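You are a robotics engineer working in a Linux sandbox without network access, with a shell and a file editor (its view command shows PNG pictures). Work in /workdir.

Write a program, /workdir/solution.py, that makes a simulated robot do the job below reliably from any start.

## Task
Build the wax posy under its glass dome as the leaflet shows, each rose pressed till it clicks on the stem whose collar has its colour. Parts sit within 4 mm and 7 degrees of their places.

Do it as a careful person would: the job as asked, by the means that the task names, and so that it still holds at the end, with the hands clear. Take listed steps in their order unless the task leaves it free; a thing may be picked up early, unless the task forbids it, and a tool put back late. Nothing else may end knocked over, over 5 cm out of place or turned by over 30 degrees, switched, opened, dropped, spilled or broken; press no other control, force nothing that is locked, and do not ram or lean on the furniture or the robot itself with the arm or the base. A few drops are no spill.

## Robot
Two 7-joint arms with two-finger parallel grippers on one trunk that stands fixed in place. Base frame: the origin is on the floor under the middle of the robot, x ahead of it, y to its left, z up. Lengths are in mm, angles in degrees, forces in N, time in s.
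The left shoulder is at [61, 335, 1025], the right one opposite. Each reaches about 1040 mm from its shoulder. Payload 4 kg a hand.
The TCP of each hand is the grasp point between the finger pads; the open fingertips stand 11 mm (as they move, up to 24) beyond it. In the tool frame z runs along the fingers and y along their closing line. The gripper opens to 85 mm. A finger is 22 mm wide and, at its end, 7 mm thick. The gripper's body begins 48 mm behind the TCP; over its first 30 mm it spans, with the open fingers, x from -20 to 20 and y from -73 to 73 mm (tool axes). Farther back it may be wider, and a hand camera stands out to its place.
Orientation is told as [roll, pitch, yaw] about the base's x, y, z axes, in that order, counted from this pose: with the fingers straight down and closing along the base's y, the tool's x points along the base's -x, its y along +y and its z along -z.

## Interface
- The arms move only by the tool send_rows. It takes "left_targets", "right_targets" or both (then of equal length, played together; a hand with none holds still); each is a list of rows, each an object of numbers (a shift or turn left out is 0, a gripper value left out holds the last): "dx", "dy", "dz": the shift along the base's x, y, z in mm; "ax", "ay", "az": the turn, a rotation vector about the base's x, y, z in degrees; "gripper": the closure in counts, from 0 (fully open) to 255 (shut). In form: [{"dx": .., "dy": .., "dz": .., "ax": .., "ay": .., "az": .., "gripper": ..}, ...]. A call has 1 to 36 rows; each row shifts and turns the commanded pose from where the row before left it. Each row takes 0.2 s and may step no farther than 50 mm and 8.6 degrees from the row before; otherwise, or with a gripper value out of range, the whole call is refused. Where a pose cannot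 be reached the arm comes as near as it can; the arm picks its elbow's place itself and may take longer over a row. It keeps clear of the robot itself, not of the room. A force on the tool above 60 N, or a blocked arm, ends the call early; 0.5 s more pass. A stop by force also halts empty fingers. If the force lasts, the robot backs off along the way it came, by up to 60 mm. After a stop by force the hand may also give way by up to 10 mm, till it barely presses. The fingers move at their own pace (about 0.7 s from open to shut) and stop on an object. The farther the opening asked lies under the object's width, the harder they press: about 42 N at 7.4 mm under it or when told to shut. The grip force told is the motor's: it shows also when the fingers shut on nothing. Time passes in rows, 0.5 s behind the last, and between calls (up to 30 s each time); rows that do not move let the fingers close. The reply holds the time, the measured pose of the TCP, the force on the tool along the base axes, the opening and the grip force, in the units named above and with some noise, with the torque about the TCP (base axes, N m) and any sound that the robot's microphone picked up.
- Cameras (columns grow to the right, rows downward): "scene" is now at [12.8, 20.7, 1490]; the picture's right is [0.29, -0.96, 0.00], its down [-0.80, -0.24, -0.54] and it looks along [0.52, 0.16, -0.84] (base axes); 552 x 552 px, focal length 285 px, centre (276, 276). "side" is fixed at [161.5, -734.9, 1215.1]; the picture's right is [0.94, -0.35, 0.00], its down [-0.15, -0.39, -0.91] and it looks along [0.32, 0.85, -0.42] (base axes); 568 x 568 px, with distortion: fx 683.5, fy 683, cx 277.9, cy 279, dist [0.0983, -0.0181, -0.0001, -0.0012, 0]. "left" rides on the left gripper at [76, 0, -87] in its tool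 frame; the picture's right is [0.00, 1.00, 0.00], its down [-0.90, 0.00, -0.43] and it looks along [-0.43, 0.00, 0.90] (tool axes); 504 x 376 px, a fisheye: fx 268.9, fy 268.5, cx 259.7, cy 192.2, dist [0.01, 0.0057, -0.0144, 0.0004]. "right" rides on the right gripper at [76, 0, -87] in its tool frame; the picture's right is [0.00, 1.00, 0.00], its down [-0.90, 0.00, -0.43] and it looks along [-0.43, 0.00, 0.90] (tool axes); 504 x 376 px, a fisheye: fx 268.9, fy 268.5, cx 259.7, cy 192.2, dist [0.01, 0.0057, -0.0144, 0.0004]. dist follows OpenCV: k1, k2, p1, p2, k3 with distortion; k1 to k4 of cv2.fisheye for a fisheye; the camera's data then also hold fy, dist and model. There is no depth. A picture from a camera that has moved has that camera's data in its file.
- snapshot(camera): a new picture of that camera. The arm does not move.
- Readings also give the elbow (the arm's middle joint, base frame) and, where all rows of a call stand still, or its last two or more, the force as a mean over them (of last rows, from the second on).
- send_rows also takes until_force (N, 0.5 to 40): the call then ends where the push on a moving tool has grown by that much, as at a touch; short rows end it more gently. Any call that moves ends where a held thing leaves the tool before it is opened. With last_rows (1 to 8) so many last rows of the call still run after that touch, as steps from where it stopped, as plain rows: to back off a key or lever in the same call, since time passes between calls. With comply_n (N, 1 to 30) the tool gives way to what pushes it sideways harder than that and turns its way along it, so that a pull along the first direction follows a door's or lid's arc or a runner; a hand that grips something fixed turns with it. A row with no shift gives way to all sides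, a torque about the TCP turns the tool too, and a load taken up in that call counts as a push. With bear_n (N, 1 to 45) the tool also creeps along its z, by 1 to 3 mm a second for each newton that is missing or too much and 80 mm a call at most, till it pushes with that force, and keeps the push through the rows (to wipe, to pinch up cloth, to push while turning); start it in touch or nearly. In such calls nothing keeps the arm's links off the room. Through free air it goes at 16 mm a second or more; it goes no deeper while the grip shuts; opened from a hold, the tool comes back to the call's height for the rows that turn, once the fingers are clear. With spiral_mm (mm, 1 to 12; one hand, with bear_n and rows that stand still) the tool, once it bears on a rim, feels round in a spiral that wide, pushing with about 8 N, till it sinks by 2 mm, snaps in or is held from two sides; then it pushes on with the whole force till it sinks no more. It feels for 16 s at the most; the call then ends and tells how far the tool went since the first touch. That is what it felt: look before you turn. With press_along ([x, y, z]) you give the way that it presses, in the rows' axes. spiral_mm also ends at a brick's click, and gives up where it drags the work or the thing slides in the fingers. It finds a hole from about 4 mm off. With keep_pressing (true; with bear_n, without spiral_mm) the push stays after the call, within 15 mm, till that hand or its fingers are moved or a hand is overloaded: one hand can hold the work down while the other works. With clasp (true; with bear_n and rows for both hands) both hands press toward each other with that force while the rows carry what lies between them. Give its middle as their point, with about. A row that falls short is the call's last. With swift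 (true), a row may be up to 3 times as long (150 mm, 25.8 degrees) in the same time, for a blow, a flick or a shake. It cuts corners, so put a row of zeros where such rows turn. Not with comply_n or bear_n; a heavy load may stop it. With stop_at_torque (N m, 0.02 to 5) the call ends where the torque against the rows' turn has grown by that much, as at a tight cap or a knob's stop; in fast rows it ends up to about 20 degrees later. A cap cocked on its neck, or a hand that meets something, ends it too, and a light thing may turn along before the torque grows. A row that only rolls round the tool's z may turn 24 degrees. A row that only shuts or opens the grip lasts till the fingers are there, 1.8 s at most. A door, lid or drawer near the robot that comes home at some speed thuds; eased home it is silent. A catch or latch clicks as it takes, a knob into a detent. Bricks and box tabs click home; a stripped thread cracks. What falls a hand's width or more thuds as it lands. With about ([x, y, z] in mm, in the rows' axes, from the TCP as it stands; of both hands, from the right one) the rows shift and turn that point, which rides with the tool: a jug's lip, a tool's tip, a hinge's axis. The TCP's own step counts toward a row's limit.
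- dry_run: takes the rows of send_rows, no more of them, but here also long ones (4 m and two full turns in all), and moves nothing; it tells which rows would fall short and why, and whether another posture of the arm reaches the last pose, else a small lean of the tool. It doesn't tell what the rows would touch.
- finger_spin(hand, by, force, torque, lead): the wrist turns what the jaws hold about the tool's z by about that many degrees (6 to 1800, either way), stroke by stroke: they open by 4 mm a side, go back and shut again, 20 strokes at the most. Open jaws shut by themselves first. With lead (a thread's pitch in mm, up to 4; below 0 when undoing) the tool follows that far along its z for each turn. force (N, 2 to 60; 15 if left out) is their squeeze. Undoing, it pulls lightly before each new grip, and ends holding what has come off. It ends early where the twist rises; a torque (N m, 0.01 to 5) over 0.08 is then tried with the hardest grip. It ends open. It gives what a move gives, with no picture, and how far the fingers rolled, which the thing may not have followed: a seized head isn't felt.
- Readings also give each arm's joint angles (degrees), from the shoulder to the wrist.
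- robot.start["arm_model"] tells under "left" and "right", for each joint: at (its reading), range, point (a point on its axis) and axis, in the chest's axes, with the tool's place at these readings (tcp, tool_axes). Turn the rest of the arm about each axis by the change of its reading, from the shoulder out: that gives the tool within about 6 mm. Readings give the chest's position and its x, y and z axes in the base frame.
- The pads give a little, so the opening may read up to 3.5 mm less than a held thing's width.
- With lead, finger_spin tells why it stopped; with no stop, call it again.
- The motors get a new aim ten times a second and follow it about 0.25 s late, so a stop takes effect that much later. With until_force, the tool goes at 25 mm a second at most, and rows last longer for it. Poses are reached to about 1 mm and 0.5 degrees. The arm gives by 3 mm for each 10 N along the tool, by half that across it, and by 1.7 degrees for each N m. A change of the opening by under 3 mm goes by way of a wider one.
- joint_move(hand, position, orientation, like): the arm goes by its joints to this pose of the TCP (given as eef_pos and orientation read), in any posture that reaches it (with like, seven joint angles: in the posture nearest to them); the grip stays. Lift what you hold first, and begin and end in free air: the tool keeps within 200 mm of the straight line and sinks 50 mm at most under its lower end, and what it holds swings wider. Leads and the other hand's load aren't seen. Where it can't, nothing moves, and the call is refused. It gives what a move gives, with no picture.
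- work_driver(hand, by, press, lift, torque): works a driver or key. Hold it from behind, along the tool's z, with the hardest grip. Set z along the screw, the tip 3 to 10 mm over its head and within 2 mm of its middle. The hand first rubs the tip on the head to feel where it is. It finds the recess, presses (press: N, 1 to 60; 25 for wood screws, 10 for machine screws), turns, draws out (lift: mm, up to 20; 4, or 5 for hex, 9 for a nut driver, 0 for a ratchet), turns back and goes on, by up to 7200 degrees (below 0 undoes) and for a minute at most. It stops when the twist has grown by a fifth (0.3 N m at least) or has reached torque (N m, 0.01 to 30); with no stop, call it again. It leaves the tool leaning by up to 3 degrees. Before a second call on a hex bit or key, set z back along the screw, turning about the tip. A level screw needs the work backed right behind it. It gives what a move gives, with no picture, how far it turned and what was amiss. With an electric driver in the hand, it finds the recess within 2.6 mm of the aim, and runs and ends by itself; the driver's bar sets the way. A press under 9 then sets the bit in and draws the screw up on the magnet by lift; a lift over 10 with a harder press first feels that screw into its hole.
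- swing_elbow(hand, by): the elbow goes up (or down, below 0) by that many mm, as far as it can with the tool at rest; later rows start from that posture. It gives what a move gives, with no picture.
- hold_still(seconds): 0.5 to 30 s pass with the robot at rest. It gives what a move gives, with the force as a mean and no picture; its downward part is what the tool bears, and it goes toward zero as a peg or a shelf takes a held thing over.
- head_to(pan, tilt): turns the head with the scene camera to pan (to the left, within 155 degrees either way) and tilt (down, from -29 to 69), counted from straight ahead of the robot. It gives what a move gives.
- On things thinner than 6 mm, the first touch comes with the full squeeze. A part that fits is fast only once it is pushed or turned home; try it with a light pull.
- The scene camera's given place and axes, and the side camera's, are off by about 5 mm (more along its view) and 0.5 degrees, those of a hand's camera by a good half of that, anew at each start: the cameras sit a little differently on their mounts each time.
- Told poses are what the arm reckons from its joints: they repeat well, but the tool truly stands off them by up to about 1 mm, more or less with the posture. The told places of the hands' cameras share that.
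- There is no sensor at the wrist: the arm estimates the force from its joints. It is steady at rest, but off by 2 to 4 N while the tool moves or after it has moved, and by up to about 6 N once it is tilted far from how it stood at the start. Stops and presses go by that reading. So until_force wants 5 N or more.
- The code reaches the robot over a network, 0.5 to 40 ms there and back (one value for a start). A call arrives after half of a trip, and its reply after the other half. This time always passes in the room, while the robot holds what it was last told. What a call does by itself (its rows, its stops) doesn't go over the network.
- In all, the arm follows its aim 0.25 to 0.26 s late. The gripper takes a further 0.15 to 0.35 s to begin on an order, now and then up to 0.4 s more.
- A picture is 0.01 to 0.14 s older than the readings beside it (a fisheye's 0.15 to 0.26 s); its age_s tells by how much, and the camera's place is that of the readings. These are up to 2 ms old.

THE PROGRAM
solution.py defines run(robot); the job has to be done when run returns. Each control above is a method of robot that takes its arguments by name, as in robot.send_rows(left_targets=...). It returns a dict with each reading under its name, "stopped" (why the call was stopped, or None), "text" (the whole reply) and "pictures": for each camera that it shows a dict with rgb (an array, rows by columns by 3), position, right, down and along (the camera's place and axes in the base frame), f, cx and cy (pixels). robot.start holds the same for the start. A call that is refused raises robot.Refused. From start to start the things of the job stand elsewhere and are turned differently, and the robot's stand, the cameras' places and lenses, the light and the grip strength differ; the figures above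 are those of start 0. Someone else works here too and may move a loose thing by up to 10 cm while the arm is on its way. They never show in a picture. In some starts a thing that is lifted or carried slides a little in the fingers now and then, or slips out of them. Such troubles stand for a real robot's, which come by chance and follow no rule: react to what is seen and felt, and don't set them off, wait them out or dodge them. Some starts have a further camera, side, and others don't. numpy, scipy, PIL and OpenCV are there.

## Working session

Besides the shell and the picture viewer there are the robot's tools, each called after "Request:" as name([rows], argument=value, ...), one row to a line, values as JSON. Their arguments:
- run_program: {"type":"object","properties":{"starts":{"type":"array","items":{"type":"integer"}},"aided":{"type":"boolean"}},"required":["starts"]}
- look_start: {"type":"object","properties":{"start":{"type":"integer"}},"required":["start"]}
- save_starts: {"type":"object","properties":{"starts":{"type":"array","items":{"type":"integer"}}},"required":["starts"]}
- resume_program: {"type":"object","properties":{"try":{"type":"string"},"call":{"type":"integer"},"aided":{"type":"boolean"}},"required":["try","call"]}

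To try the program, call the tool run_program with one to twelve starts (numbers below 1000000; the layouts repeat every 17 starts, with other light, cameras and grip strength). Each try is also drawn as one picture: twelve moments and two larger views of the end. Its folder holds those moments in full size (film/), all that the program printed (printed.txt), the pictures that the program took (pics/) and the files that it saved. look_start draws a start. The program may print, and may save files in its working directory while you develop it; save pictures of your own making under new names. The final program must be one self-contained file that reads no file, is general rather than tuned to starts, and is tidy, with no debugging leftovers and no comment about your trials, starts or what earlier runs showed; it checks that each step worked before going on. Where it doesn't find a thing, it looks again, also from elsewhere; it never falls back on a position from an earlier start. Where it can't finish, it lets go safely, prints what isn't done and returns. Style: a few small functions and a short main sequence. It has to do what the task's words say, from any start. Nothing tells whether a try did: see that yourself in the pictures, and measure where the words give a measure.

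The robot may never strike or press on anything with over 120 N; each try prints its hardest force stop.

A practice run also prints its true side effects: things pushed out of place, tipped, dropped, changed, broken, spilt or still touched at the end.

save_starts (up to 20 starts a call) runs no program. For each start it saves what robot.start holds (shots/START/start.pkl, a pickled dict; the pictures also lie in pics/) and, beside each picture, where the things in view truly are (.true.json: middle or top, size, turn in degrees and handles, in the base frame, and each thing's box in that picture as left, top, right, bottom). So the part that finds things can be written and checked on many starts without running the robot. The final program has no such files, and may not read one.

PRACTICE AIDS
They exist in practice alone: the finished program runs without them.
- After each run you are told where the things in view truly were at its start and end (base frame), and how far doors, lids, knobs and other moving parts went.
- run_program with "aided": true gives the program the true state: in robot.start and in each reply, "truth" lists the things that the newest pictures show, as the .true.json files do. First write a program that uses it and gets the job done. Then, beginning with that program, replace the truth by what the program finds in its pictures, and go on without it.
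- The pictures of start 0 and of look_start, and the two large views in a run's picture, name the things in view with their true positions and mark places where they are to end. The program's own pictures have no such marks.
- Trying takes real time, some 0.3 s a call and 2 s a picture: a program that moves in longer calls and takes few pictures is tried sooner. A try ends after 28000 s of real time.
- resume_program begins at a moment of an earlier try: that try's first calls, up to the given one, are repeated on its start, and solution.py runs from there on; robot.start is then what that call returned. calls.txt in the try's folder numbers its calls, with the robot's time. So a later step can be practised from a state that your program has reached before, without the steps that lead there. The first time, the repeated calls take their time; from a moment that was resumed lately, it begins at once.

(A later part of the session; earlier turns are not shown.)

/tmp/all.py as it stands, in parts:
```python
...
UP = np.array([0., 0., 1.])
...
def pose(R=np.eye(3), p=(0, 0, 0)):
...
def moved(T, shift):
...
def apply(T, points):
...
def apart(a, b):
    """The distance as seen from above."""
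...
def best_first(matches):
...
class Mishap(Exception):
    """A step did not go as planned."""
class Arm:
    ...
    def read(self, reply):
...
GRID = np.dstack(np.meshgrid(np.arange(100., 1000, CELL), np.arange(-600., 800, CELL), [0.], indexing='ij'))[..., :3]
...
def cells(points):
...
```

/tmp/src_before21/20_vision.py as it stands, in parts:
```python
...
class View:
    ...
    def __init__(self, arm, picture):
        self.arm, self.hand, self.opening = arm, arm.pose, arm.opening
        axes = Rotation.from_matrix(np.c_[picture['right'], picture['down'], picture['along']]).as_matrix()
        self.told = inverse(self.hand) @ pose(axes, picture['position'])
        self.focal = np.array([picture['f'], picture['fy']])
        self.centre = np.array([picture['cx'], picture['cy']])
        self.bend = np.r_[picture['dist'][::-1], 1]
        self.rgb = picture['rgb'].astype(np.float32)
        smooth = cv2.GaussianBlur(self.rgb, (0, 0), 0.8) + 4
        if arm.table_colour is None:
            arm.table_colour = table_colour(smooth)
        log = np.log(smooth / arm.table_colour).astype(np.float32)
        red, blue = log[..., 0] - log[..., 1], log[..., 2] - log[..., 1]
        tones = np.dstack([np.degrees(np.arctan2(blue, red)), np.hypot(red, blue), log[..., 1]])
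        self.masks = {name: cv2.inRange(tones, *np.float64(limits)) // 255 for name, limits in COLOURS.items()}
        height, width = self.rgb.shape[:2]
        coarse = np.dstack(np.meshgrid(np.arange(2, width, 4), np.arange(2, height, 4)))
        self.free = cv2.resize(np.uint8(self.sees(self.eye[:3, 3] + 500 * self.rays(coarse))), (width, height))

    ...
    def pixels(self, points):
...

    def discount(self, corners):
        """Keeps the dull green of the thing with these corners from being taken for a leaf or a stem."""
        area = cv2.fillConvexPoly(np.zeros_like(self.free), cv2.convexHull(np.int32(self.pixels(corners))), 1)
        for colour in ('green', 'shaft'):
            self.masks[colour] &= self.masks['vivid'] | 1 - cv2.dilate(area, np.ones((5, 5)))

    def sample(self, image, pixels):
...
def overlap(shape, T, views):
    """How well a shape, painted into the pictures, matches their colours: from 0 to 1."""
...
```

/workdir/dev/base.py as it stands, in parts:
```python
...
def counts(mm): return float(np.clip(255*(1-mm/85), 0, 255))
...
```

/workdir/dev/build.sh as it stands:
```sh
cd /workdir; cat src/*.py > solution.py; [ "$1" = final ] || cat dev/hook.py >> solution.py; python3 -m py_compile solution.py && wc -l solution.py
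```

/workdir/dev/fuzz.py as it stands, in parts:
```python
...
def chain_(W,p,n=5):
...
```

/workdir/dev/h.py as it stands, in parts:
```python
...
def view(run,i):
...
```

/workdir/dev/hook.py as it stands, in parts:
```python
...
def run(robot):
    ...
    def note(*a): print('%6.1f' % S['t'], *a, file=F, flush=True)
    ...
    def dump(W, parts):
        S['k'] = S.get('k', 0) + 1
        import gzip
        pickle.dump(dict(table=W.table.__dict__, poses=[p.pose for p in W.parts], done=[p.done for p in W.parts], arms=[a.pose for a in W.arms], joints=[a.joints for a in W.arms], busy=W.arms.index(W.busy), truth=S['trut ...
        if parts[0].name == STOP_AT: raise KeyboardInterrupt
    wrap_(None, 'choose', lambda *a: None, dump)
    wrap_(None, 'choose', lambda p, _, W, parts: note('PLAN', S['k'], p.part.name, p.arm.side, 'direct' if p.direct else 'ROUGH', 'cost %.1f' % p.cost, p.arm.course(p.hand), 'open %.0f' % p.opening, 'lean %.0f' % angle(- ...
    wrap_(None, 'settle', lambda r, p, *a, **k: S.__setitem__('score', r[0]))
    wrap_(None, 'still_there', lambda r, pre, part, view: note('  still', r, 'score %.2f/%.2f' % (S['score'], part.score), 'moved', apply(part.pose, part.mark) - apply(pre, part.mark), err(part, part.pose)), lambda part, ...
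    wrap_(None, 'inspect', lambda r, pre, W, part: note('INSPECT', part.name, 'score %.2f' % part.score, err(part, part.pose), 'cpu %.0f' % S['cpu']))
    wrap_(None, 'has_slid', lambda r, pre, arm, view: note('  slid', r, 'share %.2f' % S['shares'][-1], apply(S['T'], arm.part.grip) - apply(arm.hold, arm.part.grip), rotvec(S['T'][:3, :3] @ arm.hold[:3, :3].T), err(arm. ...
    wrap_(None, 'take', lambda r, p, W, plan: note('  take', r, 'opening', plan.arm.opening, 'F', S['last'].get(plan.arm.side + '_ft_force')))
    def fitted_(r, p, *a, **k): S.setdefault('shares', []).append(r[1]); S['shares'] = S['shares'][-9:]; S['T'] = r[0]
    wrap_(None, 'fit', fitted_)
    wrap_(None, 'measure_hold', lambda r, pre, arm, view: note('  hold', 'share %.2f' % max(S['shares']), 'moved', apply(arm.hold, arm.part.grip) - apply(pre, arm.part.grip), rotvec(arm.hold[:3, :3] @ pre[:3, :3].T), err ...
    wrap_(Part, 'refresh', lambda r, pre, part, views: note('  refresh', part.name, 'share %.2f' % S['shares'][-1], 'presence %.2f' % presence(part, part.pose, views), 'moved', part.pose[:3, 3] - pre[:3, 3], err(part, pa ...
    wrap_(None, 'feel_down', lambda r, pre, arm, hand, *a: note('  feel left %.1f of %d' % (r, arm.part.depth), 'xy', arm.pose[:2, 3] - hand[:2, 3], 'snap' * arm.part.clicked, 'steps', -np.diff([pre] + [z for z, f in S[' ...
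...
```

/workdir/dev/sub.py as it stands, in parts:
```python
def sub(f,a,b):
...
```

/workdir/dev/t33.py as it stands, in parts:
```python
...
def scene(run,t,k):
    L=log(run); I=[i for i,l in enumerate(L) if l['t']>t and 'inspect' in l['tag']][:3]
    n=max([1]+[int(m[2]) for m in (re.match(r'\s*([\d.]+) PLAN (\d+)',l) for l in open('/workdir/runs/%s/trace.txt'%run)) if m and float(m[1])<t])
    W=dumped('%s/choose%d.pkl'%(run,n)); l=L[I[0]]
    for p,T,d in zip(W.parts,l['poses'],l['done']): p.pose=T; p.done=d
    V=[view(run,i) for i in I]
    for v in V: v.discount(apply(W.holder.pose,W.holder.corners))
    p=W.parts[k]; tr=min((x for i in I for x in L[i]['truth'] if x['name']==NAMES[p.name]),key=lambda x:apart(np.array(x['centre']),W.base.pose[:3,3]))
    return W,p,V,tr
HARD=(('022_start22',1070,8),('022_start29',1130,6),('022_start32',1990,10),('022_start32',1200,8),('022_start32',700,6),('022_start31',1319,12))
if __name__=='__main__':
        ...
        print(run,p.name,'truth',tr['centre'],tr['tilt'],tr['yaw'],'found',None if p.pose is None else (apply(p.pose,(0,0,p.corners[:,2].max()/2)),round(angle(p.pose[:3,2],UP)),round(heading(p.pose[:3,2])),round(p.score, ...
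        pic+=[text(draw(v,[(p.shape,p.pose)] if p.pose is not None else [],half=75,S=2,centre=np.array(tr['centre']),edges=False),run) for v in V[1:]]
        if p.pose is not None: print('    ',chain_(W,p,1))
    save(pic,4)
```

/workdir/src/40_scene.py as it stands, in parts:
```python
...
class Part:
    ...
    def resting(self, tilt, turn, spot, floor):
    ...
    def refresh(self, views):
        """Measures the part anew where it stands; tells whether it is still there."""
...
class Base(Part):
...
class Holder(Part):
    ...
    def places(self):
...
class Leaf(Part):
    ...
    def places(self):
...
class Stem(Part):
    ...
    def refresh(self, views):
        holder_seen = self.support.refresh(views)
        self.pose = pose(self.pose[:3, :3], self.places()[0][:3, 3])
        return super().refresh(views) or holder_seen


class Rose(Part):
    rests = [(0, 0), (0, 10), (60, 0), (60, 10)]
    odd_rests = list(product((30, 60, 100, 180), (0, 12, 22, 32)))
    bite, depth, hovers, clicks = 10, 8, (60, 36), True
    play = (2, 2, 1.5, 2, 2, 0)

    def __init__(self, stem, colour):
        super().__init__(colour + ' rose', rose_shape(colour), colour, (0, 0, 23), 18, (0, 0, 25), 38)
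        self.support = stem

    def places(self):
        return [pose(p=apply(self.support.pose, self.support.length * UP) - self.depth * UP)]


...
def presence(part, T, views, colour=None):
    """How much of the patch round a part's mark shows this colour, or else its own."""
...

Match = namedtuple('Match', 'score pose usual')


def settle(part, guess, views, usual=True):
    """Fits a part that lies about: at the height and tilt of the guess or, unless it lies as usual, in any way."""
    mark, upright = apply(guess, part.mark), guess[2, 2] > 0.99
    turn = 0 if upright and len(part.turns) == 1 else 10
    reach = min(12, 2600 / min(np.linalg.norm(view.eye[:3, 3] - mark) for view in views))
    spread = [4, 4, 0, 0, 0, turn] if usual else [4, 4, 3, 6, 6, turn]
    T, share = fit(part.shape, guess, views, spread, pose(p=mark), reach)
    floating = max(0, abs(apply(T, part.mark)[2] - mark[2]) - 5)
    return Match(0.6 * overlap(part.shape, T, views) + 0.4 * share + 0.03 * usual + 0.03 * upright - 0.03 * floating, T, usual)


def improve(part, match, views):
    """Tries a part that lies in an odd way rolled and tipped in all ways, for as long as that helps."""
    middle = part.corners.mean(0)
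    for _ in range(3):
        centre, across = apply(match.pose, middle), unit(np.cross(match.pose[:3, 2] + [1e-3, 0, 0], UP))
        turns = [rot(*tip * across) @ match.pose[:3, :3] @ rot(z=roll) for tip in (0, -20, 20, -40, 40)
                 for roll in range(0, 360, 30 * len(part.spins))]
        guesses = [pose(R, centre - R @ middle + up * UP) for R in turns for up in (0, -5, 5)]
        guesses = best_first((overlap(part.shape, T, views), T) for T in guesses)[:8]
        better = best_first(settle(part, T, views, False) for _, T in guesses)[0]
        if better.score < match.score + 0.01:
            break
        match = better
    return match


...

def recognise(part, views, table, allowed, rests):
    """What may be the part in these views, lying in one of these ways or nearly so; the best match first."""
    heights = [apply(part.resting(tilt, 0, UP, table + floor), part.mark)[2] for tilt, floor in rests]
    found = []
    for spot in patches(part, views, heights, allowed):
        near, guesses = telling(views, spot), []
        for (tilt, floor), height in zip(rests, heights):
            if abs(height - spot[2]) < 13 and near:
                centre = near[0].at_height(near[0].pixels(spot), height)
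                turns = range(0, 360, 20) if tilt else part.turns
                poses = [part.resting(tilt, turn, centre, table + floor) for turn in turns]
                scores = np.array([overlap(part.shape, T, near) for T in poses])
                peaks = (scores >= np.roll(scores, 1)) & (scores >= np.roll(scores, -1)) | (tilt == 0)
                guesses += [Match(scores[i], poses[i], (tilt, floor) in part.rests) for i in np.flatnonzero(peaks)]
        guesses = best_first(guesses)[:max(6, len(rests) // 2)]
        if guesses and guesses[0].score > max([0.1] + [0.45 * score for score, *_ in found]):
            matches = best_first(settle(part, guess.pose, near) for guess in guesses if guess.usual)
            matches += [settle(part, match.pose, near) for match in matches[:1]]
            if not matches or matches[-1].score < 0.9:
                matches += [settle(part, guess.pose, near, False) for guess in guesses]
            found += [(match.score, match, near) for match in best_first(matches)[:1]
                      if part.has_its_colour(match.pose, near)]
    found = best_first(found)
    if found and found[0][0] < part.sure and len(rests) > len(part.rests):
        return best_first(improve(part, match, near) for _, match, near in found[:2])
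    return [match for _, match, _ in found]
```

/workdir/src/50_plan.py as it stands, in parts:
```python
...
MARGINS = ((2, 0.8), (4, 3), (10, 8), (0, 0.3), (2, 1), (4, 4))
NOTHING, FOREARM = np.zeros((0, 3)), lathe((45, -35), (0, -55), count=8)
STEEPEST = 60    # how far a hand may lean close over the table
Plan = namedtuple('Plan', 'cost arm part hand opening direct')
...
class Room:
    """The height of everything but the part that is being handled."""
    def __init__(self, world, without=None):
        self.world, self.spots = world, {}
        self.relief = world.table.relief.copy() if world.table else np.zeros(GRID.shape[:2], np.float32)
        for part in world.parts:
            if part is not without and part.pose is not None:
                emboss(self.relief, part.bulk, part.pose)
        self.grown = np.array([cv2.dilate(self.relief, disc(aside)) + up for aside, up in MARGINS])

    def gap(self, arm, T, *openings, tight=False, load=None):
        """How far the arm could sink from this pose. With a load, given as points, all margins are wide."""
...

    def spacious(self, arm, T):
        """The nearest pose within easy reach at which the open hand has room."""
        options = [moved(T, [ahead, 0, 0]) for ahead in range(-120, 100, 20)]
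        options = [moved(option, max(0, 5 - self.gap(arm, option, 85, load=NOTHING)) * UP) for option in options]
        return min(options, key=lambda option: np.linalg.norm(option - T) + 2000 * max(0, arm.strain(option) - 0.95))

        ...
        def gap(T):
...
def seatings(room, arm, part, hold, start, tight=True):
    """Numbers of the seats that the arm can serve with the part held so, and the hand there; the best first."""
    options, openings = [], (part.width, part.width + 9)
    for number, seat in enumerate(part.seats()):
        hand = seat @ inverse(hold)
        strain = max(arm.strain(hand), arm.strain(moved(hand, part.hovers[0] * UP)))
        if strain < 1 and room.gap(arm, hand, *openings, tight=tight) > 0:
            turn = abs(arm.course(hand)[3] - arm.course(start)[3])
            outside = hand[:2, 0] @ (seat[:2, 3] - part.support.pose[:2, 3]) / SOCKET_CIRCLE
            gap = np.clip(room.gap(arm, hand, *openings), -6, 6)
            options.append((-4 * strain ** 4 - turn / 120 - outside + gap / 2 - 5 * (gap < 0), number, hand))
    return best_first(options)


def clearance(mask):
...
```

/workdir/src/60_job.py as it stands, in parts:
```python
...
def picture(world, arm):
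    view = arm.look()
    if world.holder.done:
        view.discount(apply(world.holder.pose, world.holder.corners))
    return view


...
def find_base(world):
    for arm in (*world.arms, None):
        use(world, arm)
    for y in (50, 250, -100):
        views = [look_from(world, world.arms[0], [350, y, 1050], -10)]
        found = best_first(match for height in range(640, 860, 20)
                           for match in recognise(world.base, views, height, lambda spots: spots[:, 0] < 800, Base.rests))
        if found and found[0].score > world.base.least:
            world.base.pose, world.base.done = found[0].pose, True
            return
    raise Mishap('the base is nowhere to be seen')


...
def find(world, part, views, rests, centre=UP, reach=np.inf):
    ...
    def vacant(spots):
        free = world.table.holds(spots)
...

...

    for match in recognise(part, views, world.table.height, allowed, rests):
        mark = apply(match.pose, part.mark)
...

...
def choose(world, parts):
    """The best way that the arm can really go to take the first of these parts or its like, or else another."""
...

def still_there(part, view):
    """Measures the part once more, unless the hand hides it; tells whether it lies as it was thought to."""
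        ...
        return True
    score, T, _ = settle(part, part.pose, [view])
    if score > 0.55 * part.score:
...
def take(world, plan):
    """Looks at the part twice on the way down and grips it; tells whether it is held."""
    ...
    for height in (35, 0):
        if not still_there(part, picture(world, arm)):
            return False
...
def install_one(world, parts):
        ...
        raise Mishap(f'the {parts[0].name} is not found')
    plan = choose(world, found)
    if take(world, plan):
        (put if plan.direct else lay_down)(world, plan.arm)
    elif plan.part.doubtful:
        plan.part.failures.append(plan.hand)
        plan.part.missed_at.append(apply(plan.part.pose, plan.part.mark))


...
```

```bash
cd /workdir && cat > /tmp/e.py <<'E'
exec(open('/workdir/dev/sub.py').read())
# line of sight
sub('src/50_plan.py','''    def spacious(self, arm, T):''','''    def hides(self, point, hand):
        """Whether something stands between a point and the camera of a hand at this pose."""
        sight = np.linspace(point, apply(hand, CAMERA), 60)
        sight = sight[apart(sight, point) > 12]
        return (sight[:, 2] < self.grown[(1, *cells(sight))]).any()

    def spacious(self, arm, T):''')
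sub('src/50_plan.py','''STEEPEST = 60 ''','''CAMERA = (76, 0, -87)
STEEPEST = 60 ''')
sub('src/50_plan.py','''            gap = np.clip(room.gap(arm, hand, *openings), -6, 6)
            options.append((-4 * strain ** 4 - turn / 120 - outside + gap / 2 - 5 * (gap < 0), number, hand))
''','''            gap = np.clip(room.gap(arm, hand, *openings), -6, 6)
            hidden = part.clicks and room.hides(seat[:3, 3] - 7 * UP, moved(hand, part.hovers[1] * UP))
            cost = 4 * strain ** 4 + turn / 120 + outside - gap / 2 + 5 * (gap < 0) + 4 * hidden
            options.append((-cost, number, hand))
''')
sub('src/40_scene.py','''        return super().refresh(views) or holder_seen
''','''        seen = super().refresh(views) and presence(self, self.pose, views) > 0.3
        if not seen:
            self.pose = self.places()[0]
        return seen or holder_seen
''')
# plausibility
sub('src/40_scene.py','''Match = namedtuple('Match', 'score pose usual')


def settle(part, guess, views, usual=True):''','''Match = namedtuple('Match', 'score pose usual')
Ground = namedtuple('Ground', 'height relief')


def settle(part, guess, views, ground, usual=True):''')
sub('src/40_scene.py','''    floating = max(0, abs(apply(T, part.mark)[2] - mark[2]) - 5)
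    return Match(0.6 * overlap(part.shape, T, views) + 0.4 * share + 0.03 * usual + 0.03 * upright - 0.03 * floating, T, usual)
''','''    corners = apply(T, part.corners)
    afloat, sunk = (corners[:, 2] - ground.relief[cells(corners)]).min(), ground.height - corners[:, 2].min()
    likely = 0.03 * usual + 0.03 * upright - 0.02 * np.clip(max(afloat, sunk) - 5, 0, 15)
    return Match(0.6 * overlap(part.shape, T, views) + 0.4 * share + likely, T, usual)
''')
sub('src/40_scene.py','def improve(part, match, views):','def improve(part, match, views, ground):')
sub('src/40_scene.py','settle(part, T, views, False) for','settle(part, T, views, ground, False) for')
sub('src/40_scene.py','def recognise(part, views, table, allowed, rests):','def recognise(part, views, ground, allowed, rests):')
sub('src/40_scene.py','part.resting(tilt, 0, UP, table + floor)','part.resting(tilt, 0, UP, ground.height + floor)')
sub('src/40_scene.py','part.resting(tilt, turn, centre, table + floor)','part.resting(tilt, turn, centre, ground.height + floor)')
sub('src/40_scene.py','range(0, 360, 20) if tilt else part.turns','range(0, 360, 20) if tilt % 180 else part.turns')
sub('src/40_scene.py','settle(part, guess.pose, near) for guess','settle(part, guess.pose, near, ground) for guess')
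sub('src/40_scene.py','settle(part, match.pose, near) for match','settle(part, match.pose, near, ground) for match')
sub('src/40_scene.py','settle(part, guess.pose, near, False) for','settle(part, guess.pose, near, ground, False) for')
sub('src/40_scene.py','improve(part, match, near) for','improve(part, match, near, ground) for')
sub('src/40_scene.py','''    rests = [(0, 0), (0, 10), (60, 0), (60, 10)]
    odd_rests = list(product((30, 60, 100, 180), (0, 12, 22, 32)))''','''    rests = list(product((0, 60, -180), (0, 10)))
    odd_rests = list(product((30, 60, 100, 140, 180), (2, 12, 22, 32)))''')
sub('src/50_plan.py','''for aside, up in MARGINS])
''','''for aside, up in MARGINS])
        self.ground = world.table and Ground(world.table.height, self.grown[0])
''')
sub('src/60_job.py','''        found = best_first(match for height in range(640, 860, 20)
                           for match in recognise(world.base, views, height, lambda spots: spots[:, 0] < 800, Base.rests))
''','''        grounds = (Ground(height, GRID[..., 2] + height) for height in range(640, 860, 20))
        found = best_first(match for ground in grounds
                           for match in recognise(world.base, views, ground, lambda at: at[:, 0] < 800, Base.rests))
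''')
sub('src/60_job.py','recognise(part, views, world.table.height, allowed, rests)','recognise(part, views, Room(world, part).ground, allowed, rests)')
sub('src/60_job.py','''def still_there(part, view):''','''def still_there(world, part, view):''')
sub('src/60_job.py','settle(part, part.pose, [view])','settle(part, part.pose, [view], Room(world, part).ground)')
sub('src/60_job.py','still_there(part, picture(world, arm))','still_there(world, part, picture(world, arm))')
sub('src/60_job.py','''    plan = choose(world, found)
    if take(world, plan):
        (put if plan.direct else lay_down)(world, plan.arm)
    elif plan.part.doubtful:
        plan.part.failures.append(plan.hand)
        plan.part.missed_at.append(apply(plan.part.pose, plan.part.mark))
''','''    on_holder = [part for part in found if apart(apply(part.pose, part.mark), world.base.pose[:3, 3]) < 50]
    plan = choose(world, on_holder or found)
    part = plan.part
    if take(world, plan):
        return (put if plan.direct else lay_down)(world, plan.arm)
    part.failures.append(plan.hand)
    part.missed_at.append(apply(part.pose, part.mark))
    if len(part.failures) % 3 == 0:
        raise Mishap(f'the {part.name} was missed three times')
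''')
# masks
sub('src/20_vision.py','''    def discount(self, corners):
        """Keeps the dull green of the thing with these corners from being taken for a leaf or a stem."""
        area = cv2.fillConvexPoly(np.zeros_like(self.free), cv2.convexHull(np.int32(self.pixels(corners))), 1)
        for colour in ('green', 'shaft'):
            self.masks[colour] &= self.masks['vivid'] | 1 - cv2.dilate(area, np.ones((5, 5)))
''','''    def discount(self, corners, dull):
        """Keeps the green of a thing from being taken for another's; on a dull one, bright green still counts."""
        area = cv2.fillConvexPoly(np.zeros_like(self.free), cv2.convexHull(np.int32(self.pixels(corners))), 1)
        elsewhere = 1 - cv2.dilate(area, np.ones((5, 5)))
        self.masks['green'] &= elsewhere | dull * self.masks['vivid']
        self.masks['shaft'] &= elsewhere | dull * (self.masks['vivid'] | self.masks['ridge'])
''')
sub('src/20_vision.py','''        height, width = self.rgb.shape[:2]
''','''        self.masks['ridge'] = np.uint8(cv2.morphologyEx(log[..., 1], cv2.MORPH_TOPHAT, np.ones((11, 11))) > 0.2)
        height, width = self.rgb.shape[:2]
''')
sub('src/60_job.py','''    if world.holder.done:
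        view.discount(apply(world.holder.pose, world.holder.corners))
''','''    for part in world.parts:
        if part.done and isinstance(part, (Holder, Leaf)):
            view.discount(apply(part.pose, part.corners), part is world.holder)
''')
sub('dev/hook.py',"lambda r, pre, part, view: note('  still'","lambda r, pre, W, part, view: note('  still'")
sub('dev/hook.py',"lambda part, view: part.pose)","lambda W, part, view: part.pose)")
sub('dev/t33.py','''    for v in V: v.discount(apply(W.holder.pose,W.holder.corners))
''','''    for v in V:
        for q in W.parts[1:5]:
            if q.done: v.discount(apply(q.pose,q.corners),q is W.holder)
''')
sub('dev/t33.py',"""('022_start32',1200,8),('022_start32',700,6),('022_start31',1319,12))""","""('022_start32',1240,8),('022_start32',700,6),('024_start66',640,5),('024_start55',850,10),('024_start55',1170,10),('024_start51',910,10),('023_start48',600,9),('023_start48',890,9))""")
sub('dev/t33.py',"        if p.pose is not None: print('    ',chain_(W,p,1))\n","")
sub('dev/t33.py',"for v in V[1:]]","for v in V[1:2]]")
E
python3 /tmp/e.py; python3 dev/t33.py | sed 's/np.float64//g; s/array//'
```

```text
022_start22 white stem truth [458.0, 113.0, 769.0] 87 80.0 found (([455.92, 109.95, 771.6 ]), 90, -6, (0.39)) 7s
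022_start29 red stem truth [445.0, 40.0, 776.0] 69 127.0 found (([451.7 ,  45.51, 786.65]), 111, -66, (0.39)) 9s
022_start32 red rose truth [384.0, 104.0, 797.0] 120 125.0 found (([383.3 , 103.88, 796.59]), 121, -175, (0.62)) 4s
022_start32 white stem truth [379.0, 101.0, 791.0] 58 -74.0 found (([380.19,  96.89, 790.43]), 57, -156, (0.49)) 7s
022_start32 red stem truth [375.0, 106.0, 787.0] 35 139.0 found None 8s
024_start66 yellow stem truth [382.0, 100.0, 773.0] 109 29.0 found None 4s
024_start55 red rose truth [434.0, 160.0, 757.0] 180 -60.0 found (([434.34, 159.8 , 756.37]), 179, 161, (0.87)) 2s
024_start55 red rose truth [353.0, 147.0, 757.0] 180 -142.0 found (([352.33, 146.64, 757.9 ]), 180, 173, (0.88)) 1s
024_start51 red rose truth [395.0, 173.0, 757.0] 180 -162.0 found (([395.12, 171.84, 757.37]), 180, -164, (0.89)) 2s
023_start48 yellow rose truth [636.0, -201.0, 758.0] 172 -58.0 found (([ 636.37, -200.51,  758.86]), 176, 1, (0.84)) 1s
023_start48 yellow rose truth [514.0, 117.0, 757.0] 180 -143.0 found (([513.61, 116.74, 757.7 ]), 180, 129, (0.89)) 1s
```

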